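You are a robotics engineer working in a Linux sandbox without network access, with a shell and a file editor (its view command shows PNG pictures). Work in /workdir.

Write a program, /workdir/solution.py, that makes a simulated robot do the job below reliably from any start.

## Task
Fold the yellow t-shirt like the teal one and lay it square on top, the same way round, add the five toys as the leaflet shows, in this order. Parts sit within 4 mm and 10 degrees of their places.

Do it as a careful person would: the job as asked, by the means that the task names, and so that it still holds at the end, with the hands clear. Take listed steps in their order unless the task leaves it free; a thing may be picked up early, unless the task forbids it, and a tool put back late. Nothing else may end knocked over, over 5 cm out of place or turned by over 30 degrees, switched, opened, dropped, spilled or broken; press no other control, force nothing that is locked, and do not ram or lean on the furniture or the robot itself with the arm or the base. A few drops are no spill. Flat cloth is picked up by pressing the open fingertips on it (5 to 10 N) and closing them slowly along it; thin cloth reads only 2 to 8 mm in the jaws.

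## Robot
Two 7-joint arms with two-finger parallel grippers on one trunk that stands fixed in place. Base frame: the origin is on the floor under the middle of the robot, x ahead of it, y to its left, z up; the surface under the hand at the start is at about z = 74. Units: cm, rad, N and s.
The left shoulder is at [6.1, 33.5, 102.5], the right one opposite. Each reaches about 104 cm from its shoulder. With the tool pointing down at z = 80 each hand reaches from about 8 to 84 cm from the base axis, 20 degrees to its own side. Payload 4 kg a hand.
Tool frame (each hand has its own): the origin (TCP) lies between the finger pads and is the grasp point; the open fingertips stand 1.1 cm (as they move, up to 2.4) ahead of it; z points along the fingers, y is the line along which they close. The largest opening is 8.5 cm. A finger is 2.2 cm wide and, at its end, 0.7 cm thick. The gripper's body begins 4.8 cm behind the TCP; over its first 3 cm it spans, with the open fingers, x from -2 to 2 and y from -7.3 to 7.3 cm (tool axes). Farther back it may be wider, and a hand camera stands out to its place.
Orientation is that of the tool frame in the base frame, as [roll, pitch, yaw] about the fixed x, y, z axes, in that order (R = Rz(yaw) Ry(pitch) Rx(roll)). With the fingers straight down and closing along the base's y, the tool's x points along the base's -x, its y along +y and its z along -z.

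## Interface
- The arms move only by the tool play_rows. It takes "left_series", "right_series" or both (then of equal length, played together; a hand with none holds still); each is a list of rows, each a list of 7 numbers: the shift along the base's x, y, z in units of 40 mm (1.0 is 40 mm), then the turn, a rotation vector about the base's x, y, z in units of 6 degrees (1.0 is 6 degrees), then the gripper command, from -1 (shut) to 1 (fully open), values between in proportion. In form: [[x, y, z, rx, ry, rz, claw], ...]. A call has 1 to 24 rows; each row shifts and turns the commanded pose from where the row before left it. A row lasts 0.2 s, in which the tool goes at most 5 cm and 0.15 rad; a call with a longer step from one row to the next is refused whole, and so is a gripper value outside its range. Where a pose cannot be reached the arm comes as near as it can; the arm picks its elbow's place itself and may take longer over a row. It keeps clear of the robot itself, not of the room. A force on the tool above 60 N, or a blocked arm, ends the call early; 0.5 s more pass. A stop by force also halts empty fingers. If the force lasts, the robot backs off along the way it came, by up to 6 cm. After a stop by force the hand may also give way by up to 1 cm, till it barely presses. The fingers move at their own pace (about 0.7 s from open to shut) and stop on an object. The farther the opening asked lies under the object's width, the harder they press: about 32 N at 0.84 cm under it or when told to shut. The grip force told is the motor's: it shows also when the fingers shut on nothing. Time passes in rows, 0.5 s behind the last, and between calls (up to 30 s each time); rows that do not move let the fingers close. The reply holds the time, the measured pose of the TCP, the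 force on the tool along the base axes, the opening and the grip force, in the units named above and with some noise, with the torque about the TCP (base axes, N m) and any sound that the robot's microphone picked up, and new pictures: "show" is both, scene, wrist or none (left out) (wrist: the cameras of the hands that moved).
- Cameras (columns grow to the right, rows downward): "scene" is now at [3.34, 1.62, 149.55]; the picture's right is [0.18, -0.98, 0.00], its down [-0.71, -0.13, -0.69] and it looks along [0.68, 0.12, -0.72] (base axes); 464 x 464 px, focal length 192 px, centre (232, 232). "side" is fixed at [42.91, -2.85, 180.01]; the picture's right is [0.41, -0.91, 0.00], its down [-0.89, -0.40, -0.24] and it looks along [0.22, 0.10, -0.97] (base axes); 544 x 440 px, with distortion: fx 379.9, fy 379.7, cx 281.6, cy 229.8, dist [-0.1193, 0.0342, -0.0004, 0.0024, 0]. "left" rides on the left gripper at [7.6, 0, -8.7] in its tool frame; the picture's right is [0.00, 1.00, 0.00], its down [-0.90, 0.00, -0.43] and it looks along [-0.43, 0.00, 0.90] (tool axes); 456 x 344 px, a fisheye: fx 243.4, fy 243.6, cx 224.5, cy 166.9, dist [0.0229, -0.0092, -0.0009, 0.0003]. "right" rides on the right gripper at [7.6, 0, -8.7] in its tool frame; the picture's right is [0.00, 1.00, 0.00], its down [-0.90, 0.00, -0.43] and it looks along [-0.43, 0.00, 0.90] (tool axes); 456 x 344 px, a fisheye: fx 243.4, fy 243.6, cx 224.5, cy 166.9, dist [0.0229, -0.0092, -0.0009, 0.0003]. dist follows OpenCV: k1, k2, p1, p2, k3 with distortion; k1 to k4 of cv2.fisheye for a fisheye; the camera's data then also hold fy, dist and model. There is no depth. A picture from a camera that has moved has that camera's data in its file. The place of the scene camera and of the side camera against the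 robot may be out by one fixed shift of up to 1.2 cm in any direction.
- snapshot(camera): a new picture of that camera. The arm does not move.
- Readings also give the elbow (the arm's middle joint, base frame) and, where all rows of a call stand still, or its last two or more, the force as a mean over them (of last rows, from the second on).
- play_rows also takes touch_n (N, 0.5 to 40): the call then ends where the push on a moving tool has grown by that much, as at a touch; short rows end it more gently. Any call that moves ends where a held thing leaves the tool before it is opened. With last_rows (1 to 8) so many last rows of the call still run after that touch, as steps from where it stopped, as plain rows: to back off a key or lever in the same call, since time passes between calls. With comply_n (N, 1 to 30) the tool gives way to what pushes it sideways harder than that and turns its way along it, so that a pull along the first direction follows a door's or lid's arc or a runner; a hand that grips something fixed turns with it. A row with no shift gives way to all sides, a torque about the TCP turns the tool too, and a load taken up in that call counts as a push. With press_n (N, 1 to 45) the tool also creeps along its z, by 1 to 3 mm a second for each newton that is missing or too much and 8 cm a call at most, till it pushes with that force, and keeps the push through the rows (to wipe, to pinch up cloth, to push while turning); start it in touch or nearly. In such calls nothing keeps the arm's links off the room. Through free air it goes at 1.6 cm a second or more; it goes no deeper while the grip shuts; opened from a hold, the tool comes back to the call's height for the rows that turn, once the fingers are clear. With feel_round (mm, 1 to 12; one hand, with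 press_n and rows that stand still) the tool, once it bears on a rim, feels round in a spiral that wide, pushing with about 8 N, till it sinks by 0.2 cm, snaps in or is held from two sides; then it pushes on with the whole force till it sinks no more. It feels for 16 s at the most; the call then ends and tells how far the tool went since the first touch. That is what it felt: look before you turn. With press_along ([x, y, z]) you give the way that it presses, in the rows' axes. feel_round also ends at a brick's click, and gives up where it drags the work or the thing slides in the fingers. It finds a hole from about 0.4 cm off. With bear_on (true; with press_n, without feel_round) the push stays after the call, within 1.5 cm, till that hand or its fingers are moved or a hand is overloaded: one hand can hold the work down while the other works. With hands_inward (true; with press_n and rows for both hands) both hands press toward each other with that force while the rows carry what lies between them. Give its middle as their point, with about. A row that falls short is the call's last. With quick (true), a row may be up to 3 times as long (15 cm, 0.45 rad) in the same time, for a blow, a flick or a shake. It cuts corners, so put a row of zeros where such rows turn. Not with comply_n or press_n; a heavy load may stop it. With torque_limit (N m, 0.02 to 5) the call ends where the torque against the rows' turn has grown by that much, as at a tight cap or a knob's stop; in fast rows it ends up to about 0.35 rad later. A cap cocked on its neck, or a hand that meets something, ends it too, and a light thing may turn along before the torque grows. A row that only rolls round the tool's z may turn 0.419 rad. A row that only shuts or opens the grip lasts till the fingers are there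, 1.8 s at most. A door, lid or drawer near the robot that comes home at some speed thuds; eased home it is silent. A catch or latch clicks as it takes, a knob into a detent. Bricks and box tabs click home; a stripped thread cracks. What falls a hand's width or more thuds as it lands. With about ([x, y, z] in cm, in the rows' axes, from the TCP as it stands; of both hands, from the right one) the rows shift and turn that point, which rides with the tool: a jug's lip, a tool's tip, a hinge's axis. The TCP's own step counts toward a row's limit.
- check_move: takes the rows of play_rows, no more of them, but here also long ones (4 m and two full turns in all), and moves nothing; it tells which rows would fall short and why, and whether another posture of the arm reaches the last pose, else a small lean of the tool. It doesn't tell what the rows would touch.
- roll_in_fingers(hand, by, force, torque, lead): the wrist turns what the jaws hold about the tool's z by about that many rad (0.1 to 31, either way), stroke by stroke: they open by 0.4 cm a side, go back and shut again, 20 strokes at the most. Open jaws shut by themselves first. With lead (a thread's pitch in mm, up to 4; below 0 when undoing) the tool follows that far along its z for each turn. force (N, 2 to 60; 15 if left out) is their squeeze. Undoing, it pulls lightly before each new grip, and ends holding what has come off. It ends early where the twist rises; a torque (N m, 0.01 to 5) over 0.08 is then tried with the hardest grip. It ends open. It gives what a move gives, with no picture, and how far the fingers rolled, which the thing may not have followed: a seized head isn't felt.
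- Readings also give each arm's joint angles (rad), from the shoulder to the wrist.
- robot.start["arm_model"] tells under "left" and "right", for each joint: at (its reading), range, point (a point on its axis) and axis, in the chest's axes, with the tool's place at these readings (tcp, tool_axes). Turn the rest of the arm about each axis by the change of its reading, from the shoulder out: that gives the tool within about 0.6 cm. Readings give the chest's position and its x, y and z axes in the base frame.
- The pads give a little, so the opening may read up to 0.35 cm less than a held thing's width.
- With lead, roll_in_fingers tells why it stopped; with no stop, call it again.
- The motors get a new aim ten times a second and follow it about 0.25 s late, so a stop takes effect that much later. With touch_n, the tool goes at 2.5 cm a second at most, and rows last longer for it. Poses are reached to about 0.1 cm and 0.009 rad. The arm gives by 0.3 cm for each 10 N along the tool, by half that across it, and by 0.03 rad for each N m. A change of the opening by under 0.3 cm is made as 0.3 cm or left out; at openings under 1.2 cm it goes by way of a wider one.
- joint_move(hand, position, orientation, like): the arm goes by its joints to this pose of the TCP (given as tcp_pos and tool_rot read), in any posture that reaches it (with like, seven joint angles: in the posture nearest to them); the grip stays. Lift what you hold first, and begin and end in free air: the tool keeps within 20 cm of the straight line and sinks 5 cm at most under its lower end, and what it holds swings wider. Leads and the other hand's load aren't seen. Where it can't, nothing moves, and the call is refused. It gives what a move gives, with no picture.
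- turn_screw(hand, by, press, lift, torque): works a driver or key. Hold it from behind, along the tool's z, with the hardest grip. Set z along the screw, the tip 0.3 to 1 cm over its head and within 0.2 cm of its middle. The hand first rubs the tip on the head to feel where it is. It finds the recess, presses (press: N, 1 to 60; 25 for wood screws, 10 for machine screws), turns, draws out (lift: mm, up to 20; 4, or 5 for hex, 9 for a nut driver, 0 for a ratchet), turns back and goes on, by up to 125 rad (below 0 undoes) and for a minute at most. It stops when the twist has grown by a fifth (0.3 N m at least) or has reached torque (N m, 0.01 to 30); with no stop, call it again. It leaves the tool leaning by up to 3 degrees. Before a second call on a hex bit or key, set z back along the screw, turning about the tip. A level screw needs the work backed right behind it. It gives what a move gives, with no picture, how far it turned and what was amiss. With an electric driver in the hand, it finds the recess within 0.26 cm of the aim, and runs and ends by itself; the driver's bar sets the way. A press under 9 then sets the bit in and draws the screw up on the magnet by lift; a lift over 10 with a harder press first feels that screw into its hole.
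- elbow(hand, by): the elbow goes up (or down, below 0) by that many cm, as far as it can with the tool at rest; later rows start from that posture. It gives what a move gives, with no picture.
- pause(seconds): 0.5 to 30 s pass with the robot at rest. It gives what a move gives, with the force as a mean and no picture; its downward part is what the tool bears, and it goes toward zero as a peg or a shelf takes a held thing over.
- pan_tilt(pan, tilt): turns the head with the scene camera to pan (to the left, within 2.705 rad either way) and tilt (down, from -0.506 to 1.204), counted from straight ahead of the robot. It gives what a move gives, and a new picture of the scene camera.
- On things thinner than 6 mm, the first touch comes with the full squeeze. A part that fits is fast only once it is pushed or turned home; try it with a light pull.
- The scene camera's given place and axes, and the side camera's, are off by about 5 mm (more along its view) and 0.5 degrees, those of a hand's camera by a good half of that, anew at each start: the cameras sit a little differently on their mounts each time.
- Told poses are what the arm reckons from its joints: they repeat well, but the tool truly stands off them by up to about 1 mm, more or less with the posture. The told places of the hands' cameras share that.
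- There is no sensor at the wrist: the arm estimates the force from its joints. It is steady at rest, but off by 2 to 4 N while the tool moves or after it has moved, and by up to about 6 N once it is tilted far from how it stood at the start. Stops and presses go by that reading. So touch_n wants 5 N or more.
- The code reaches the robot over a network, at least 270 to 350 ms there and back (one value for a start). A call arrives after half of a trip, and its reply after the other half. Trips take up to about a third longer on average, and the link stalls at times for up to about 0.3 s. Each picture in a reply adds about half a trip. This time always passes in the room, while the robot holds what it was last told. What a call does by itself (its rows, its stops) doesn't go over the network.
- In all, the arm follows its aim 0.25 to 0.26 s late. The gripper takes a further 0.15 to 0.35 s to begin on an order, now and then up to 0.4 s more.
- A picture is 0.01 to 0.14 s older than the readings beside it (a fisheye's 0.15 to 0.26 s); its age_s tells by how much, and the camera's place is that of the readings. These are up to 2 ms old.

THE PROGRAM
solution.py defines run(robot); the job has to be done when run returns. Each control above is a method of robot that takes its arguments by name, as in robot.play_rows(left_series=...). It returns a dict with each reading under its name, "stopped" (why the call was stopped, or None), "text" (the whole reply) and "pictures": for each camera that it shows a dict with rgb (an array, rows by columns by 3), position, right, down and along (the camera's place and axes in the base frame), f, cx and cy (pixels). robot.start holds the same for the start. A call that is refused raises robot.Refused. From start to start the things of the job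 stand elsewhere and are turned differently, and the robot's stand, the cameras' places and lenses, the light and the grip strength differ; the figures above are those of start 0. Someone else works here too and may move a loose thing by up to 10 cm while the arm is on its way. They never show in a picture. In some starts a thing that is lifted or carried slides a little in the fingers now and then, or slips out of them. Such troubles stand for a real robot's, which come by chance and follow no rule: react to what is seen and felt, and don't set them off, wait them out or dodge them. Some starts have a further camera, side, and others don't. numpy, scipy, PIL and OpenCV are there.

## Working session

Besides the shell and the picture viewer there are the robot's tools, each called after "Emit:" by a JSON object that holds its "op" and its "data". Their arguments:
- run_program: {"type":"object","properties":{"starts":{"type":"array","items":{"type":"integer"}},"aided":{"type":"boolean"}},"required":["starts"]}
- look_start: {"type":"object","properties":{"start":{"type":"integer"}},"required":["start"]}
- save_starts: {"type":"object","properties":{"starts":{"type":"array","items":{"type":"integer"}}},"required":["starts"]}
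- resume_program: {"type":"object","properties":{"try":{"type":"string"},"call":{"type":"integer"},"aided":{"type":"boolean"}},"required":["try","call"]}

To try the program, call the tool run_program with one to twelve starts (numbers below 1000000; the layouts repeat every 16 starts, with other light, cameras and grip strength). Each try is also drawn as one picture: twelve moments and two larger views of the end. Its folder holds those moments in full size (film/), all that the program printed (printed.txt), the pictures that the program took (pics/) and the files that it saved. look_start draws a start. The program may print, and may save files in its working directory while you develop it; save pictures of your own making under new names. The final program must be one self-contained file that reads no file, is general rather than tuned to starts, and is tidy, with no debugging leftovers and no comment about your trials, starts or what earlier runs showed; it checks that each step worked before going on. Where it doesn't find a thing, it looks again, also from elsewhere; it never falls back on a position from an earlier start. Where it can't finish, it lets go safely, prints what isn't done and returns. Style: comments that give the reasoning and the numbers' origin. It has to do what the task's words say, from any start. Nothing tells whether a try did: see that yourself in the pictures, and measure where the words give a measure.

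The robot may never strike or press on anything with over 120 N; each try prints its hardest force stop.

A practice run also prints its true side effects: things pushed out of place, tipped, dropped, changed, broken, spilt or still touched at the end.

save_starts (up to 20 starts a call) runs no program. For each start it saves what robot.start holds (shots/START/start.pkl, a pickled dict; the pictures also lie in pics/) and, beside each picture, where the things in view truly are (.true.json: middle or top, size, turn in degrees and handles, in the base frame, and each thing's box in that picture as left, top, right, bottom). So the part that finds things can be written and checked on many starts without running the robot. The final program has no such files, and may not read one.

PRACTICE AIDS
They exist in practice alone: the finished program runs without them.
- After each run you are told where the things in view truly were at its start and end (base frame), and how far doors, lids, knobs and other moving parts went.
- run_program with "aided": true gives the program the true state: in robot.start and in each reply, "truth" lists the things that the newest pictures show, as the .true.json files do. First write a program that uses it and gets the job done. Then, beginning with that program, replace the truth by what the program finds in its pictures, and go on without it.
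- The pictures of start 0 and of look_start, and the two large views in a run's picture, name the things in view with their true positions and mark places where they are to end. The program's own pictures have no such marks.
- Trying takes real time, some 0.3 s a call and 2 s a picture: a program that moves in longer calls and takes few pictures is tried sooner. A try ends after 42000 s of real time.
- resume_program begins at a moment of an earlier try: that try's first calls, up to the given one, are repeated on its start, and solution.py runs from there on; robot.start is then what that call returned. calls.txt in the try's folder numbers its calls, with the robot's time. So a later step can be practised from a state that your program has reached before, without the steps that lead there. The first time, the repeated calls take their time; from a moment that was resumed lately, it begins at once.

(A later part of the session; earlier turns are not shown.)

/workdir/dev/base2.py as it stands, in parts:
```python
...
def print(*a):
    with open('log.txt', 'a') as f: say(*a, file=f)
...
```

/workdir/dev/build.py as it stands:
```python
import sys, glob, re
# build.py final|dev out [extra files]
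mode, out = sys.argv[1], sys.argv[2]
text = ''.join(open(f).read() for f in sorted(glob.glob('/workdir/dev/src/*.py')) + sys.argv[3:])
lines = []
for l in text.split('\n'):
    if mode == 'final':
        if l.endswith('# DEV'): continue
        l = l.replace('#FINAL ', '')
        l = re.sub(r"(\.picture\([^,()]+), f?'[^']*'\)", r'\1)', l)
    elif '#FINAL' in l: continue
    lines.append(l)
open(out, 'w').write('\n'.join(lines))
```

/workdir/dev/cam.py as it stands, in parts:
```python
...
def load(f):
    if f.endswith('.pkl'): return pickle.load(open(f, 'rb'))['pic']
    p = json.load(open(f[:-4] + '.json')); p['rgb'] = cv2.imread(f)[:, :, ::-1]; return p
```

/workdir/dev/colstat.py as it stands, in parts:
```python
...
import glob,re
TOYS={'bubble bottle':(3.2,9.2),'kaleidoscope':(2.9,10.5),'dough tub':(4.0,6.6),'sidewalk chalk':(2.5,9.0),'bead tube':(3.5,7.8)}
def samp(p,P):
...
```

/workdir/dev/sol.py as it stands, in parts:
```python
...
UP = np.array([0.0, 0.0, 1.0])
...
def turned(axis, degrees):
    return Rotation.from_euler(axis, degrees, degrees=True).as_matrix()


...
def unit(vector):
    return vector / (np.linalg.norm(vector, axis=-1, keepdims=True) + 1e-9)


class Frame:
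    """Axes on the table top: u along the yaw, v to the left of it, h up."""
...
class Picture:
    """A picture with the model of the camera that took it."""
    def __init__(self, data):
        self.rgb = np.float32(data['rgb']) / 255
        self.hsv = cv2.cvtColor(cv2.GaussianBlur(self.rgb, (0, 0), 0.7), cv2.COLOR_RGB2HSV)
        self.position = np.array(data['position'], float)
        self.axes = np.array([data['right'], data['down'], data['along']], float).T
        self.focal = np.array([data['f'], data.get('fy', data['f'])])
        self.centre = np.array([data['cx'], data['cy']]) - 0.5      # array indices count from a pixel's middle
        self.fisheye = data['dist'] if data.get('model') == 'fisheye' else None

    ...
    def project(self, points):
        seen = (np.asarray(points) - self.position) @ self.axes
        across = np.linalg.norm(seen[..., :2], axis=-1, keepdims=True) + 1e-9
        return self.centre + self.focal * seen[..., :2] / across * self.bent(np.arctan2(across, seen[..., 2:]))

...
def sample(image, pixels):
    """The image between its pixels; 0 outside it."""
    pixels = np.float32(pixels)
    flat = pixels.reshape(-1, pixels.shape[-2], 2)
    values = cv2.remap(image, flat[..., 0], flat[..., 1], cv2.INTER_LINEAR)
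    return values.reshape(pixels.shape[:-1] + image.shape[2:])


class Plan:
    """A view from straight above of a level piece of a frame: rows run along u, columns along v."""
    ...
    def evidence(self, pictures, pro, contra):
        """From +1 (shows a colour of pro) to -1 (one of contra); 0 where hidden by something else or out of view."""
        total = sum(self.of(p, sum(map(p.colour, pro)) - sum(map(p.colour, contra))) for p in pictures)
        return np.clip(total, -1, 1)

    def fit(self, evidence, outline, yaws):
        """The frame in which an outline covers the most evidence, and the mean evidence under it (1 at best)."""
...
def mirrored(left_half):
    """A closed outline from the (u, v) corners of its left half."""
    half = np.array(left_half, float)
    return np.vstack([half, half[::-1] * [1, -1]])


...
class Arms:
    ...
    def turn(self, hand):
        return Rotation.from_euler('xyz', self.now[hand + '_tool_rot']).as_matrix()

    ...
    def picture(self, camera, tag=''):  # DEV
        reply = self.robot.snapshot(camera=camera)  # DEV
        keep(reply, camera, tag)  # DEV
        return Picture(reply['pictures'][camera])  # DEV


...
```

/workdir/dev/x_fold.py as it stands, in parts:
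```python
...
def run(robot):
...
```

View /workdir/view/a.png

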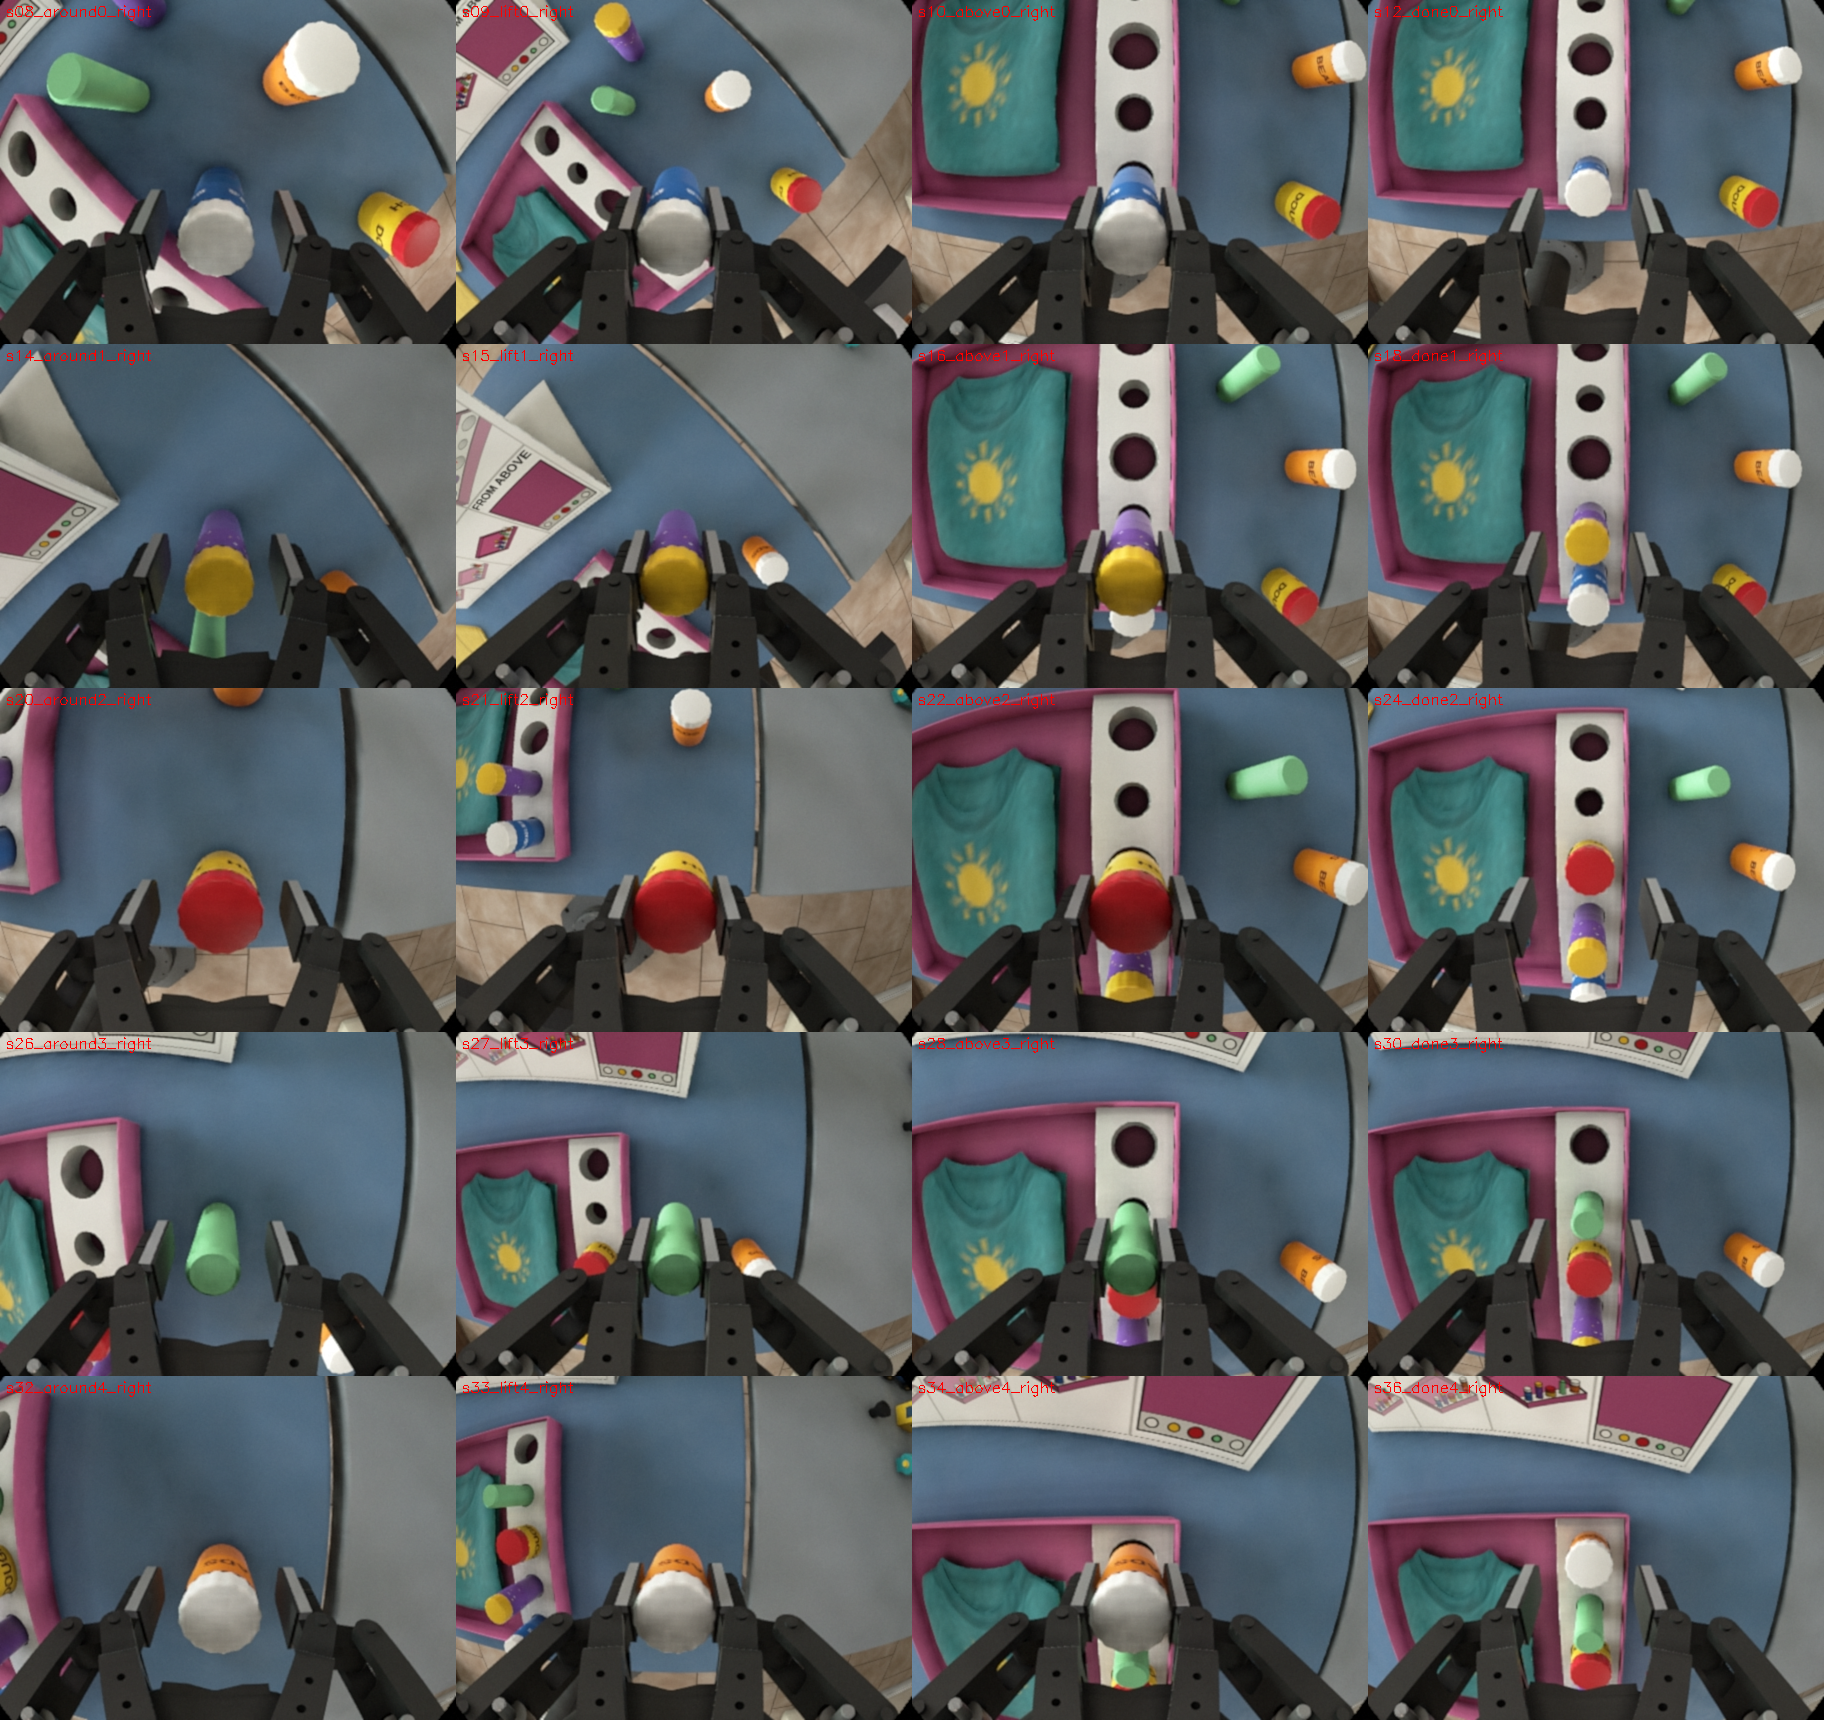

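```bash
cd /workdir
python3 - <<'E'
import pickle,glob,numpy as np,cv2,sys
sys.path.insert(0,'dev'); from cam import *
N=['bubble bottle','kaleidoscope','dough tub','sidewalk chalk','bead tube']
cands={n:[] for n in N}
for f in glob.glob('runs/006*/s*right.pkl'):
    d=pickle.load(open(f,'rb')); p=d['pic']
    for t in d['truth']:
        if t['name'] in N and t['tilt']==0 and abs(t['foot_top_z'][0]-74)<0.05:
            c=np.array(t['centre']); v=p['position']-c; u,w=project(p,c)
            if 60<u<390 and 50<w<170: cands[t['name']].append((np.hypot(*v[:2])/np.linalg.norm(v)**2,p,c,t,f))
rows=[]
for k in range(3):
    row=[]
    for n in N:
        s,p,c,t,f=sorted(cands[n],key=lambda x:-x[0])[k]; v=p['position']-c; e=np.array([-v[1],v[0],0]); e/=np.linalg.norm(e)
        A,Z=np.meshgrid(np.arange(-4,4,1/30),np.arange(88.5,70.5,-1/30))
        P=np.array([c[0],c[1],0])+A[...,None]*e+Z[...,None]*np.array([0,0,1])
        u,w=project(p,P); im=cv2.remap(np.ascontiguousarray(p['rgb'][:,:,::-1]),u.astype('f4')-.5,w.astype('f4')-.5,cv2.INTER_CUBIC)
        for z in range(74,86): cv2.line(im,(0,int((88.5-z)*30)),(50,int((88.5-z)*30)),(0,0,255),1); cv2.putText(im,str(z-74),(0,int((88.5-z)*30)-2),0,.4,(0,0,255))
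        for a in (-1,1): cv2.line(im,(int((4+a*t['size'][0]/2)*30),0),(int((4+a*t['size'][0]/2)*30),60),(0,0,255),1)
        row.append(im)
    rows.append(np.hstack(row))
cv2.imwrite('view/a.png',np.vstack(rows))
E
```

```text
(no output)
```

View /workdir/view/a.png

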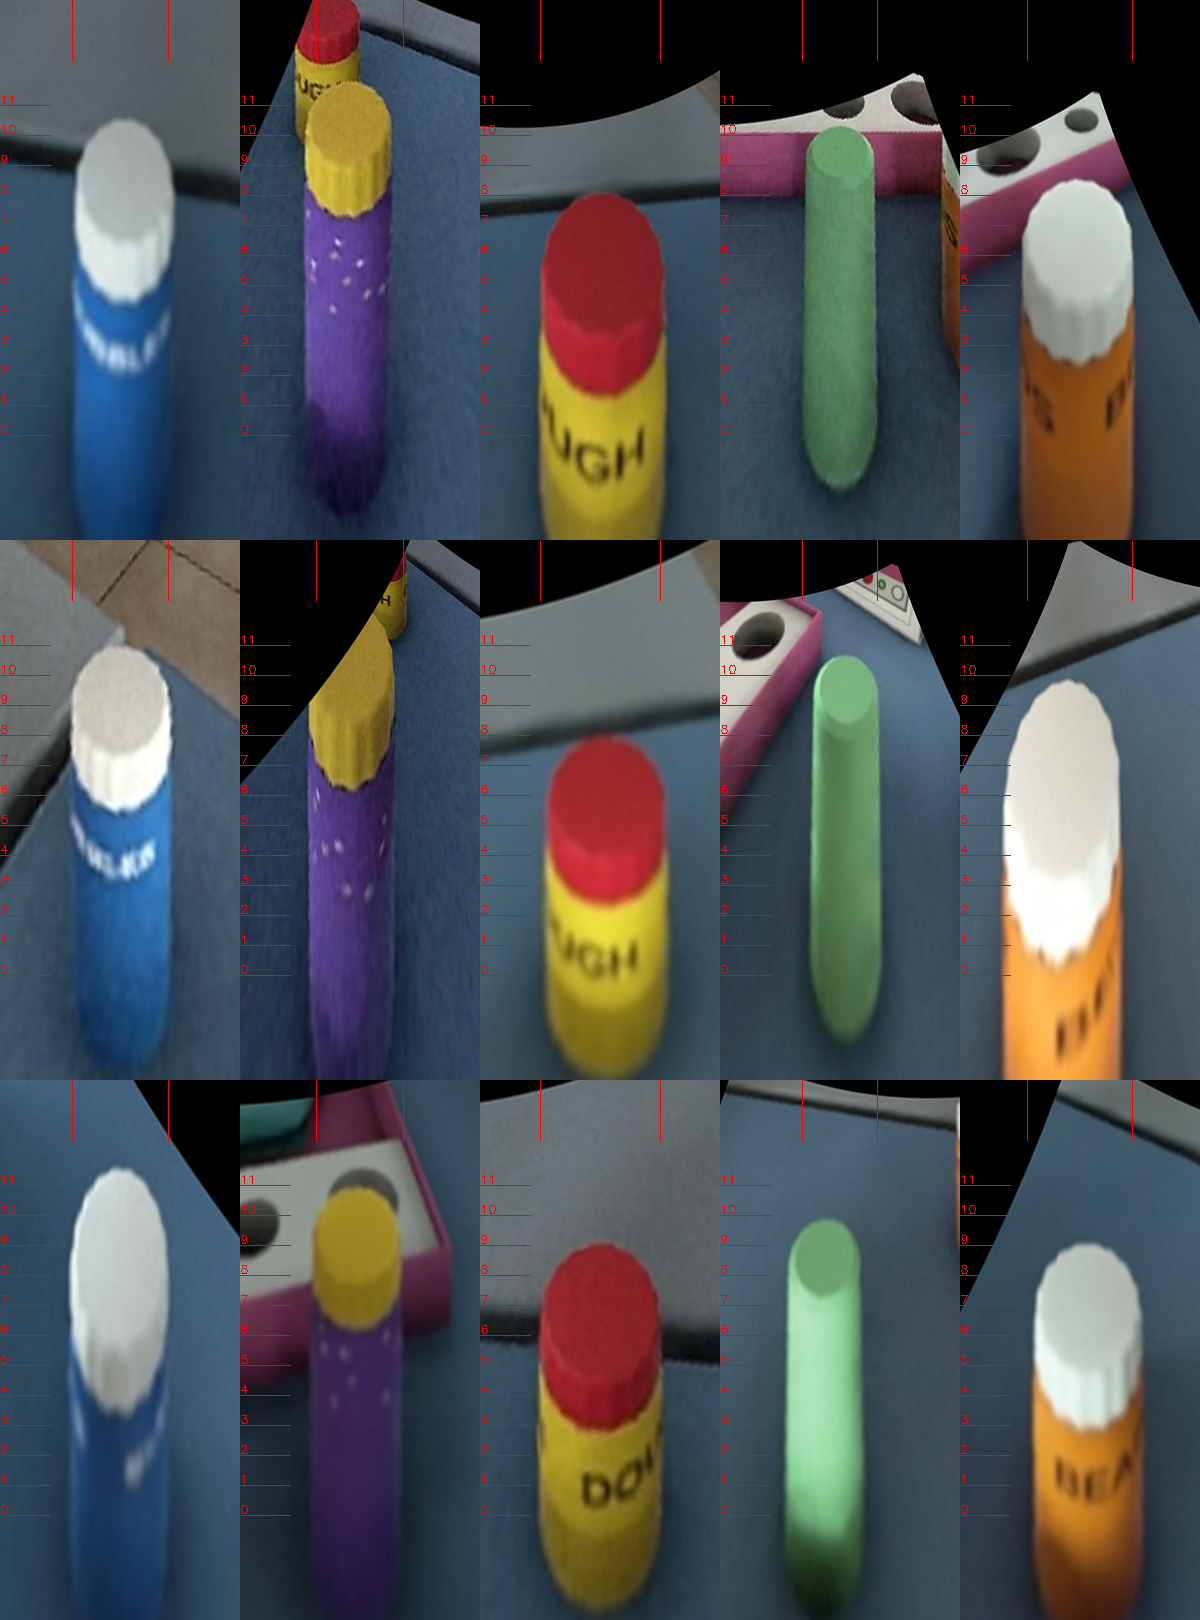

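```bash
cd /workdir; cat > dev/src/d_seetoys.py <<'E'


# ---------------------------------------------------------------- seeing the toys and their holes

class Toy:
    """A round toy. Its pose is the middle of its foot and the direction from there to its top."""

    def __init__(self, name, width, height, body, cap, top_width=None):
        self.name, self.width, self.height, self.body, self.cap = name, width, height, body, cap
        self.top_width = top_width or width

    def rings(self, pose, heights):
        """Circles round the toy at these heights over its foot."""
        radii = np.interp(heights, [0, self.height], [self.width, self.top_width]) / 2
        circle = CIRCLE @ upright_to(pose.axis).T
        return np.array([pose.foot + h * pose.axis + r * circle for h, r in zip(heights, radii)])

    def distance(self, pose, points):
        """From its surface, less than 0 inside."""
        along = (points - pose.foot) @ pose.axis
        across = np.linalg.norm(points - pose.foot - along[..., None] * pose.axis, axis=-1)
        return np.maximum(across - self.width / 2, np.abs(along - self.height / 2) - self.height / 2)


Pose = namedtuple('Pose', 'foot axis')
# In the leaflet's order, which is also the order of their holes from the hem end of the tray on.
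TOYS = [Toy('bubble bottle', 3.2, 9.2, 'blue', 'white'), Toy('kaleidoscope', 2.9, 10.5, 'purple', 'yellow'),
        Toy('dough tub', 4.0, 6.6, 'yellow', 'red'), Toy('chalk', 2.5, 9.0, 'green', 'green', top_width=2.2),
        Toy('bead tube', 3.5, 7.8, 'orange', 'white')]
CAP = 1.6
CIRCLE = np.array([[np.cos(a), np.sin(a), 0] for a in np.radians(np.arange(0, 360, 10))])
BLOCK = mirrored([(-14.1, 2.9), (14.1, 2.9)])
BLOCK_TOP, HOLE_DEPTH, HOLE_PLAY = 3.3, 2.9, 0.2
HOLES = np.arange(-2, 3) * 5.6
BLOCK_FROM_PILE = (0.1, -15.5)


def upright_to(axis):
    """An orientation whose z is the axis and whose y is level."""
    return turned('z', np.degrees(np.arctan2(axis[1], axis[0]))) @ turned('y', np.degrees(np.arccos(np.clip(axis[2], -1, 1))))


def maximise(score, steps):
    """The best multiples of each step, found by a simplex search from zero."""
    steps = np.array(steps, float)
    simplex = np.vstack([np.zeros(len(steps)), np.eye(len(steps))]) - 0.25
    result = optimize.minimize(lambda x: -score(x @ steps), simplex[0], method='Nelder-Mead',
                               options={'initial_simplex': simplex, 'xatol': 0.02, 'fatol': np.inf})
    return result.x @ steps


def contrast(image, loops):
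    """Per point of closed curves of pixels: the image a pixel to one side, less the image a pixel to the other."""
    side = unit(np.roll(loops, 1, axis=-2) - np.roll(loops, -1, axis=-2))[..., ::-1] * [1, -1]
    return sample(image, loops + side) - sample(image, loops - side)
E
cat > dev/t_holes.py <<'E'
import sys,glob,pickle,subprocess,numpy as np
subprocess.run('python3 dev/build.py dev /tmp/sol_t.py',shell=True); sys.path.insert(0,'/tmp')
from sol_t import *
np.set_printoptions(precision=2,suppress=True,linewidth=200)
for r in sorted(glob.glob('runs/006*')):
    for f in sorted(glob.glob(r+'/s0[1-4]*.pkl')):
        d=pickle.load(open(f,'rb')); p=Picture(d['pic']); tray=[t for t in d['truth'] if t['name']=='gift tray'][0]['centre']
        B=Frame((tray[0],tray[1]-12.3))
        v=p.rgb.mean(axis=2); img=np.float32((v/np.percentile(sample(v,p.project(B(np.linspace(-13,13,30),2.4,3.3))),70))**2)
        R0=np.array([t.width/2+0.2 for t in TOYS])
        def rims(x,R): 
            F=Frame(B(x[0],x[1]),x[3]); return np.array([F(u,0,3.3+x[2])+r*CIRCLE for u,r in zip(HOLES,R)])
        x=np.zeros(4)
        for s in (3,1.5,0.01):
            im=cv2.GaussianBlur(img,(0,0),s)
            x=x+maximise(lambda y: contrast(im,p.project(rims(x+y,R0))).mean(), np.diag([.2,.2,.4,1]))
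        y=maximise(lambda y: contrast(img,p.project(rims(x+y[:4],R0+y[4:]))).mean(), np.diag([.05,.05,.1,.2]+[.05]*5))
        print(f[5:30],x,contrast(img,p.project(rims(x,R0))).mean(axis=1),'|',x+y[:4],0.2+y[4:])
E
python3 dev/t_holes.py
```

```text
006_start0/s01_tray_right [ 0.33  0.29 -0.33  0.04] [0.56 0.42 0.35 0.53 0.47] | [ 0.35  0.4  -0.14  0.03] [0.11 0.1  0.07 0.11 0.1 ]
006_start0/s02_holesA_rig [ 0.45  0.39 -0.3  -0.05] [0.5  0.5  0.39 0.5  0.45] | [ 0.45  0.41 -0.19 -0.14] [0.11 0.11 0.09 0.12 0.11]
006_start0/s03_holesB_rig [ 0.06  0.48 -0.39 -0.3 ] [0.   0.46 0.4  0.49 0.45] | [ 0.03  0.47 -0.18 -0.15] [0.36 0.1  0.07 0.11 0.1 ]
006_start0/s04_holesC_rig [ 0.44  0.08 -0.44 -0.05] [0.54 0.59 0.54 0.41 0.23] | [ 0.46  0.01 -0.3  -0.03] [0.12 0.12 0.11 0.09 0.14]
006_start1/s01_tray_right [-0.18  0.1  -0.05  0.11] [0.65 0.56 0.51 0.6  0.43] | [-0.16  0.18  0.12  0.1 ] [0.1  0.1  0.1  0.12 0.1 ]
006_start1/s02_holesA_rig [-0.11  0.12  0.03 -0.08] [0.5  0.62 0.49 0.44 0.37] | [-0.1   0.13  0.14 -0.07] [0.11 0.11 0.12 0.11 0.11]
006_start1/s03_holesB_rig [-0.02 -0.21 -0.06  0.06] [0.19 0.55 0.46 0.49 0.39] | [-0.03 -0.2   0.09 -0.05] [0.14 0.12 0.11 0.13 0.12]
006_start1/s04_holesC_rig [ 0.19  0.29 -0.03  0.15] [0.63 0.7  0.68 0.5  0.26] | [0.21 0.21 0.13 0.08] [0.12 0.12 0.12 0.12 0.13]
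006_start13/s01_tray_righ [-0.08  0.07 -0.69  0.  ] [0.46 0.41 0.38 0.52 0.47] | [-0.06  0.2  -0.46 -0.05] [0.08 0.08 0.08 0.09 0.09]
006_start13/s02_holesA_ri [-0.05  0.19 -0.63 -0.12] [0.4  0.45 0.39 0.5  0.45] | [-0.08  0.19 -0.47 -0.09] [0.1  0.11 0.08 0.11 0.09]
006_start13/s03_holesB_ri [-0.22  0.14 -0.63  0.04] [0.11 0.44 0.4  0.5  0.47] | [-0.22  0.17 -0.53  0.09] [0.25 0.12 0.09 0.11 0.11]
006_start13/s04_holesC_ri [-0.08  0.16 -0.71  0.1 ] [0.53 0.54 0.53 0.4  0.3 ] | [-0.05  0.05 -0.5  -0.03] [0.11 0.11 0.1  0.12 0.09]
006_start20/s01_tray_righ [-0.03 -0.17 -1.16  0.1 ] [0.58 0.47 0.38 0.48 0.42] | [-0.02 -0.05 -0.96  0.1 ] [0.09 0.09 0.09 0.11 0.1 ]
006_start20/s02_holesA_ri [-0.05 -0.12 -1.07 -0.02] [0.52 0.51 0.4  0.43 0.39] | [-0.04 -0.12 -0.96  0.01] [0.12 0.11 0.09 0.11 0.11]
006_start20/s03_holesB_ri [ 0.2  -0.22 -1.15  0.1 ] [0.22 0.47 0.43 0.4  0.38] | [ 0.18 -0.19 -0.99 -0.06] [0.1  0.12 0.1  0.1  0.11]
006_start20/s04_holesC_ri [-0.12  0.41 -1.09  0.1 ] [0.55 0.62 0.56 0.31 0.26] | [-0.09  0.31 -0.92 -0.03] [0.11 0.11 0.11 0.1  0.1 ]
006_start26/s01_tray_righ [-0.05  0.11  0.07  0.25] [0.61 0.52 0.49 0.63 0.58] | [-0.05  0.24  0.25  0.12] [0.1  0.1  0.09 0.11 0.09]
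006_start26/s02_holesA_ri [ 0.03  0.2  -0.02 -0.05] [0.43 0.52 0.41 0.62 0.6 ] | [ 0.    0.22  0.14 -0.01] [0.11 0.1  0.1  0.11 0.11]
006_start26/s03_holesB_ri [ 0.03 -0.02 -0.1  -0.05] [0.15 0.49 0.48 0.64 0.58] | [-0.01 -0.03  0.11 -0.09] [0.14 0.11 0.1  0.11 0.11]
006_start26/s04_holesC_ri [0.2  0.27 0.   0.07] [0.66 0.72 0.71 0.68 0.39] | [ 0.22  0.18  0.17 -0.03] [0.11 0.13 0.12 0.11 0.12]
006_start3/s01_tray_right [ 0.18  0.15 -0.97 -0.03] [0.54 0.44 0.45 0.57 0.49] | [ 0.19  0.25 -0.76 -0.09] [0.1  0.09 0.09 0.11 0.1 ]
006_start3/s02_holesA_rig [ 0.18  0.28 -0.8  -0.14] [0.5  0.48 0.39 0.55 0.5 ] | [ 0.17  0.28 -0.67 -0.11] [0.11 0.11 0.08 0.11 0.1 ]
006_start3/s03_holesB_rig [-0.22 -0.02 -0.93  0.06] [0.14 0.5  0.45 0.52 0.44] | [-0.23  0.   -0.75 -0.1 ] [0.15 0.12 0.09 0.11 0.1 ]
006_start3/s04_holesC_rig [ 0.39  0.16 -0.95  0.18] [0.55 0.57 0.58 0.47 0.27] | [ 0.42  0.05 -0.75  0.08] [0.1  0.11 0.11 0.12 0.13]
006_start8/s01_tray_right [-0.06  0.2  -0.46 -0.01] [0.57 0.43 0.4  0.54 0.43] | [-0.04  0.32 -0.24  0.02] [0.09 0.08 0.1  0.11 0.09]
006_start8/s02_holesA_rig [-0.02  0.23 -0.41 -0.02] [0.5  0.5  0.35 0.49 0.42] | [-0.02  0.24 -0.31  0.03] [0.1  0.1  0.07 0.12 0.1 ]
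006_start8/s03_holesB_rig [-0.1   0.15 -0.46  0.09] [0.11 0.5  0.4  0.53 0.44] | [-0.12  0.17 -0.32 -0.07] [0.15 0.11 0.08 0.12 0.1 ]
006_start8/s04_holesC_rig [-0.02  0.25 -0.46  0.17] [0.59 0.64 0.58 0.41 0.22] | [ 0.01  0.15 -0.29  0.06] [0.11 0.12 0.12 0.11 0.1 ]
006_start9/s01_tray_right [ 0.55 -0.09 -0.51  0.17] [0.66 0.6  0.47 0.68 0.6 ] | [ 0.55  0.   -0.35  0.15] [0.11 0.12 0.12 0.13 0.11]
006_start9/s02_holesA_rig [ 0.5   0.04 -0.57  0.05] [0.61 0.6  0.5  0.6  0.52] | [ 0.49  0.04 -0.44  0.1 ] [0.12 0.11 0.11 0.11 0.12]
006_start9/s03_holesB_rig [ 0.3   0.22 -0.6   0.04] [0.15 0.59 0.5  0.62 0.53] | [ 0.28  0.25 -0.43  0.02] [0.1  0.11 0.09 0.13 0.12]
006_start9/s04_holesC_rig [ 0.27 -0.15 -0.69  0.22] [0.69 0.78 0.64 0.5  0.32] | [ 0.3  -0.25 -0.51  0.07] [0.13 0.12 0.12 0.12 0.11]
```

```bash
cd /workdir; cat >> dev/src/d_seetoys.py <<'E'


def find_block(picture, near, empty=range(5)):
    """The frame of the block's top (origin: its middle hole) by the rims of its empty holes, and their contrast."""
    plan = Plan(near, (-26, 26), (-14, 14), BLOCK_TOP, 0.25)
    block, _ = plan.fit(plan.evidence([picture], ['white'], ['pink', 'table']), BLOCK, range(-12, 13, 3))
    grey = picture.rgb.mean(axis=2)
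    # Squared, the step from the white top to a hole's grey wall outweighs that from the wall to the dark floor.
    white = np.float32(grey / np.percentile(sample(grey, picture.project(block(np.linspace(-13, 13, 30), 2.4, BLOCK_TOP))), 70)) ** 2

    def placed(change):
        frame = Frame(block(*change[:2]), block.yaw + change[3])
        frame.origin[2] += BLOCK_TOP + change[2]
        return frame

    def rims(change, image):
        frame = placed(change)
        return contrast(image, picture.project([frame(HOLES[i], 0) + CIRCLE * (TOYS[i].width / 2 + HOLE_PLAY) for i in empty])).mean()

    change = np.zeros(4)
    for blur in (4, 2, 0.5):
        image = cv2.GaussianBlur(white, (0, 0), blur)
        change += maximise(lambda more: rims(change + more, image), np.diag([0.2, 0.2, 0.4, 1.0]))
    return placed(change), rims(change, white)


class Sighting:
    """What one picture says about the poses that one toy may have."""

    def __init__(self, toy, picture):
        self.toy, self.picture = toy, picture
        self.body, self.cap = picture.colour(toy.body), picture.colour(toy.cap)
        # Black is print, or a finger that hides what is behind it: it counts neither way.
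        self.lit = np.clip((picture.hsv[..., 2] - 0.14) / 0.08, 0, 1)
        self.lit = np.maximum(self.lit, np.maximum(self.body, self.cap))

    def pixels(self, pose):
        """The rims of the foot, the cap and the top in the picture."""
        return np.float32(self.picture.project(self.toy.rings(pose, [0, self.toy.height - CAP, self.toy.height])))

    def tally(self, pose):
        """For the body, the cap and a margin round both: pixels of the toy's colour there, and all lit pixels."""
        rings = self.pixels(pose)
        low = np.clip(np.int32(rings.min(axis=(0, 1))) - 5, 0, None)
        high = np.clip(np.int32(rings.max(axis=(0, 1))) + 6, 0, self.lit.shape[::-1])
        if (high <= low).any():
            return np.zeros((3, 2))
        window = np.s_[low[1]:high[1], low[0]:high[0]]

        def filled(rims):
            mask = np.zeros(self.lit[window].shape, np.uint8)
            hull = cv2.convexHull(np.int32((rims.reshape(-1, 2) - low) * 16))
            return np.float32(cv2.fillConvexPoly(mask, hull, 255, cv2.LINE_AA, shift=4)) / 255

        whole, cap = filled(rings), filled(rings[1:])
        margin = cv2.dilate(whole, np.ones((9, 9))) - whole
        body = np.clip(whole - cap, 0, 1)
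        return np.array([[(part * colour[window]).sum(), (part * self.lit[window]).sum()]
                         for part, colour in ((body, self.body), (cap, self.cap), (margin, self.body))])

    def cover(self, pose):
        """Pixels of the right colour inside the outline, less those of a wrong one."""
        right, lit = self.tally(pose)[:2].sum(axis=0)
        return 2 * right - lit

    def edges(self, pose):
        """How sharply the picture changes along the outline and round the top."""
        rings = self.pixels(pose)
        hull = cv2.convexHull(rings.reshape(-1, 2))[:, 0]
        hull = np.vstack([hull, hull[:1]])
        along = np.append(0, np.cumsum(np.linalg.norm(np.diff(hull, axis=0), axis=1)))
        outline = np.stack([np.interp(np.linspace(0, along[-1], 120, endpoint=False), along, c) for c in hull.T], axis=1)
        steps = np.vstack([contrast(self.picture.rgb, outline), contrast(self.picture.rgb, rings[2])])
        return np.sqrt(np.linalg.norm(steps, axis=1)).mean()


def nudged(toy, pose, change):
    """The pose shifted by the first three numbers and turned about the toy's middle by the last three (rad)."""
    axis = Rotation.from_rotvec(change[3:]).apply(pose.axis)
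    return Pose(pose.foot + change[:3] + (pose.axis - axis) * toy.height / 2, axis)


def fit_toy(sightings, pose, shifts, turns=(), measures=(Sighting.cover, Sighting.edges)):
    """The pose that suits the pictures best, free to shift along and to turn about the given axes."""
    toy = sightings[0].toy
    steps = np.array([[*shift, 0, 0, 0] for shift in shifts] + [[0, 0, 0, *(0.15 * turn)] for turn in turns])
    for measure, scale in zip(measures, (0.6, 0.12)):
        change = maximise(lambda change: sum(measure(s, nudged(toy, pose, change)) for s in sightings), steps * scale)
        pose = nudged(toy, pose, change)
    return pose
E
sed -i 's/^BLOCK_TOP, HOLE_DEPTH, HOLE_PLAY = .*/BLOCK_TOP, HOLE_DEPTH, HOLE_PLAY = 2.9, 2.5, 0.1/' dev/src/d_seetoys.py
cat > dev/t_hand.py <<'E'
import sys,glob,pickle,subprocess,numpy as np,time
subprocess.run('python3 dev/build.py dev /tmp/sol_t.py',shell=True); sys.path.insert(0,'/tmp')
from sol_t import *
np.set_printoptions(precision=2,suppress=True,linewidth=200)
N=['bubble bottle','kaleidoscope','dough tub','sidewalk chalk','bead tube']
rng=np.random.default_rng(0); ims=[]; E=[]
for r in sorted(glob.glob('runs/006*')):
    for i,toy in enumerate(TOYS):
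        f=glob.glob(r+('/*holesA*' if i==0 else f'/*done{i-1}*'))[0]
        d=pickle.load(open(f,'rb')); p=Picture(d['pic']); tray=[t for t in d['truth'] if t['name']=='gift tray'][0]['centre']
        B=Frame((tray[0],tray[1]-12.2)); 
        if i==0: b0,_=find_block(p,Frame(B(1,-1),2))
        b,q=find_block(p,Frame(B(1,-1),2),range(i,5)); bh=b(HOLES[i],0)-B(HOLES[i],0,2.9); bh0=b0(HOLES[i],0)-B(HOLES[i],0,2.9)
        d=pickle.load(open(glob.glob(r+f'/*above{i}_right*')[0],'rb')); p=Picture(d['pic'])
        t=[t for t in d['truth'] if t['name']==N[i]]
        if not t or t[0]['foot_top_z'][0]<77: continue
        true=Pose(np.array([*t[0]['centre'][:2],t[0]['foot_top_z'][0]]),UP)
        s=Sighting(toy,p); st=nudged(toy,true,np.r_[rng.normal(0,.25,3),0,rng.normal(0,.03),0]); t0=time.time()
        a=fit_toy([s],st,np.eye(3),[np.eye(3)[1]],(Sighting.cover,))
        c=fit_toy([s],st,np.eye(3),[np.eye(3)[1]])
        print(r[9:].ljust(8),i,'hole',bh0,bh,round(q,2),'| col',a.foot-true.foot-bh0,np.degrees(a.axis[0]).round(1),'| edge',c.foot-true.foot-bh0,np.degrees(c.axis[0]).round(1),t[0]['tilt'],round(time.time()-t0,1))
        E.append([*(a.foot-true.foot-bh0),*(c.foot-true.foot-bh0),*(bh-bh0)])
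        im=cv2.resize(d['pic']['rgb'][140:310,155:295,::-1],None,fx=1.5,fy=1.5,interpolation=cv2.INTER_CUBIC)
        for ring in s.pixels(c)[[0,2]]:
            for x,y in ((ring-[155,140]+.5)*1.5-.5): im[int(round(y))%255,int(round(x))%210]=(255,0,255)
        ims.append(im)
print(np.mean(E,0),np.std(E,0))
ims+=[ims[0]*0]*(-len(ims)%9); cv2.imwrite('view/a.png',np.vstack([np.hstack(ims[k:k+9]) for k in range(0,len(ims),9)]))
E
python3 dev/t_hand.py
```

```text
start0   0 hole [0.45 0.33 0.21] [0.45 0.33 0.21] 0.62 | col [-4.6   0.06 -2.31] 25.0 | edge [-3.23  0.03 -2.03] 17.8 1 0.1
start0   1 hole [0.45 0.32 0.21] [ 0.44  0.28 -0.03] 0.4 | col [-1.12  0.04 -0.51] 6.2 | edge [-1.15 -0.   -0.51] 6.2 0 0.1
start0   2 hole [0.45 0.31 0.21] [-2.69  0.5  -8.62] 0.23 | col [-0.07  0.16 -0.97] -2.6 | edge [-0.1   0.11 -0.48] -0.1 0 0.1
start0   3 hole [0.45 0.3  0.21] [0.46 0.29 0.  ] 0.66 | col [ 0.02 -0.04  0.21] 2.6 | edge [0.01 0.05 0.44] 2.9 1 0.1
start0   4 hole [0.45 0.29 0.21] [ 0.48  0.31 -0.01] 0.64 | col [-3.35  0.16 -4.04] 18.4 | edge [-3.46  0.26 -4.12] 19.1 0 0.1
start1   0 hole [-0.11  0.04  0.55] [-0.11  0.04  0.55] 0.69 | col [-4.67 -0.03 -2.33] 25.5 | edge [-4.65  0.18 -2.36] 24.9 0 0.1
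start1   1 hole [-0.11  0.03  0.55] [0.08 0.03 0.4 ] 0.51 | col [ 0.11 -0.05 -0.55] -1.2 | edge [ 0.36 -0.06 -0.31] -1.9 1 0.1
start1   2 hole [-0.11  0.03  0.55] [-4.56  1.   -2.56] 0.16 | col [ 0.14  0.07 -0.82] -3.6 | edge [ 0.06  0.04 -0.7 ] -3.0 1 0.1
start1   3 hole [-0.11  0.03  0.55] [-5.34  0.09 -7.53] 0.43 | col [ 0.24  0.08 -0.58] -1.9 | edge [ 0.02  0.09 -0.56] -1.1 1 0.0
start13  0 hole [-0.07  0.11 -0.09] [-0.07  0.11 -0.09] 0.58 | col [-2.49 -0.61 -1.22] 19.5 | edge [-2.37 -0.71 -1.17] 19.0 0 0.1
start13  1 hole [-0.07  0.1  -0.09] [-0.15  0.07 -0.1 ] 0.41 | col [-1.05  0.04 -0.51] 4.8 | edge [-1.8   0.02 -0.2 ] 9.8 1 0.1
start13  2 hole [-0.07  0.09 -0.09] [-3.73  0.   -7.76] 0.23 | col [-0.13  0.07 -0.92] -2.8 | edge [-0.16  0.04 -0.5 ] -0.4 0 0.1
start13  3 hole [-0.07  0.08 -0.09] [-0.16  0.07 -0.2 ] 0.6 | col [0.01 0.13 0.05] 1.6 | edge [-0.06  0.1  -0.42] -0.9 1 0.1
start13  4 hole [-0.07  0.07 -0.09] [-0.16  0.08 -0.51] 0.58 | col [-1.88  0.1  -7.14] -4.1 | edge [-1.   -0.09 -7.09] -9.7 0 0.1
start20  0 hole [-0.05 -0.22 -0.59] [-0.05 -0.22 -0.59] 0.59 | col [-2.39  0.69 -1.09] 16.9 | edge [-2.43  0.6  -1.03] 17.4 0 0.1
start20  1 hole [-0.05 -0.22 -0.59] [-0.17 -0.2  -0.73] 0.45 | col [-0.94  0.08 -0.51] 4.0 | edge [-1.03  0.08 -0.24] 5.3 1 0.1
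start20  2 hole [-0.05 -0.22 -0.59] [-3.89  0.08 -8.31] 0.25 | col [-0.13  0.09 -0.9 ] -4.0 | edge [-0.2   0.1  -0.37] -0.5 1 0.1
start20  3 hole [-0.05 -0.22 -0.59] [-0.17 -0.16 -0.62] 0.65 | col [-0.14  0.09  0.06] 1.7 | edge [-0.16  0.06  0.13] 1.3 0 0.0
start20  4 hole [-0.05 -0.22 -0.59] [-0.13 -0.18 -0.78] 0.56 | col [-0.87  0.16 -6.28] -12.2 | edge [-0.64  0.29 -6.28] -14.2 0 0.1
start26  0 hole [0.   0.13 0.54] [0.   0.13 0.54] 0.81 | col [-6.21  0.1  -4.62] 29.5 | edge [-6.22  0.05 -4.63] 29.4 0 0.1
start26  1 hole [0.   0.12 0.54] [0.15 0.11 0.34] 0.56 | col [-0.67  0.08 -0.55] 3.1 | edge [-0.72  0.04 -0.53] 3.2 1 0.1
start26  2 hole [0.   0.11 0.54] [-3.32  0.36 -7.3 ] 0.34 | col [ 0.04  0.11 -0.71] -1.8 | edge [ 0.05  0.09 -0.34] 0.1 0 0.1
start26  3 hole [0.   0.11 0.54] [0.19 0.09 0.43] 0.83 | col [ 0.02  0.03 -0.65] -0.3 | edge [ 0.03 -0.03 -0.57] -1.0 1 0.0
start26  4 hole [0.   0.1  0.54] [0.15 0.03 1.19] 0.21 | col [-1.37  0.16 -6.  ] -3.3 | edge [-1.23 -0.16 -5.96] -3.6 1 0.1
start3   1 hole [ 0.17  0.2  -0.28] [ 0.03  0.05 -0.38] 0.47 | col [-0.75 -0.14 -0.71] 1.5 | edge [-0.27 -0.17 -0.56] -1.0 0 0.1
start3   3 hole [ 0.17  0.17 -0.28] [ 0.02  0.08 -0.3 ] 0.63 | col [-0.13 -0.07 -0.03] 0.6 | edge [-0.14 -0.16  0.04] 0.3 0 0.0
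start3   4 hole [ 0.17  0.16 -0.28] [ 0.05  0.04 -0.35] 0.61 | col [ -2.3    0.69 -11.22] -13.2 | edge [ -2.31   0.77 -10.9 ] -16.9 0 0.1
start8   0 hole [-0.02  0.14  0.1 ] [-0.02  0.14  0.1 ] 0.63 | col [-3.82 -0.11  0.34] 24.7 | edge [-3.75 -0.05  0.22] 24.4 0 0.1
start8   1 hole [-0.02  0.14  0.1 ] [-0.04  0.15 -0.06] 0.45 | col [-0.7  -0.03 -0.61] 2.7 | edge [-0.07 -0.06 -0.39] -0.3 0 0.1
start8   2 hole [-0.02  0.14  0.1 ] [-5.84 -0.4   1.92] 0.16 | col [-0.23 -0.02 -1.04] -2.0 | edge [-0.16 -0.06 -0.81] -3.1 0 0.1
start8   3 hole [-0.02  0.15  0.1 ] [-0.07  0.16 -0.04] 0.61 | col [-0.05 -0.01 -0.19] 0.5 | edge [ 0.12  0.   -0.12] -0.7 0 0.0
start8   4 hole [-0.02  0.15  0.1 ] [-0.05  0.14 -0.3 ] 0.51 | col [-0.86  0.   -0.47] 5.4 | edge [-1.   -0.08 -0.21] 8.0 1 0.1
start9   0 hole [ 0.49 -0.06 -0.04] [ 0.49 -0.06 -0.04] 0.8 | col [-4.41  0.14 -3.48] 21.4 | edge [-4.41  0.34 -3.59] 21.0 0 0.1
start9   1 hole [ 0.49  0.04 -0.04] [ 0.44 -0.08 -0.24] 0.53 | col [-0.41 -0.03 -0.75] 0.2 | edge [ 0.01 -0.01 -0.66] -2.4 0 0.1
start9   2 hole [ 0.49 -0.05 -0.04] [-5.68 -0.3   4.57] 0.13 | col [-0.14  0.08 -0.85] -2.0 | edge [-0.16  0.06 -0.76] -2.6 0 0.0
start9   3 hole [ 0.49 -0.05 -0.04] [ 0.47 -0.09 -0.14] 0.75 | col [-0.11  0.08 -0.32] 1.1 | edge [-0.07  0.09 -0.07] 1.2 1 0.0
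start9   4 hole [ 0.49 -0.04 -0.04] [ 0.52 -0.02 -0.24] 0.79 | col [-5.01 -0.03 -4.94] 27.4 | edge [-5.06 -0.01 -4.93] 27.2 1 0.1
[-1.36  0.06 -1.82 -1.28  0.05 -1.69 -0.98  0.01 -1.07] [1.74 0.2  2.48 1.71 0.22 2.5  1.9  0.21 2.92]
```

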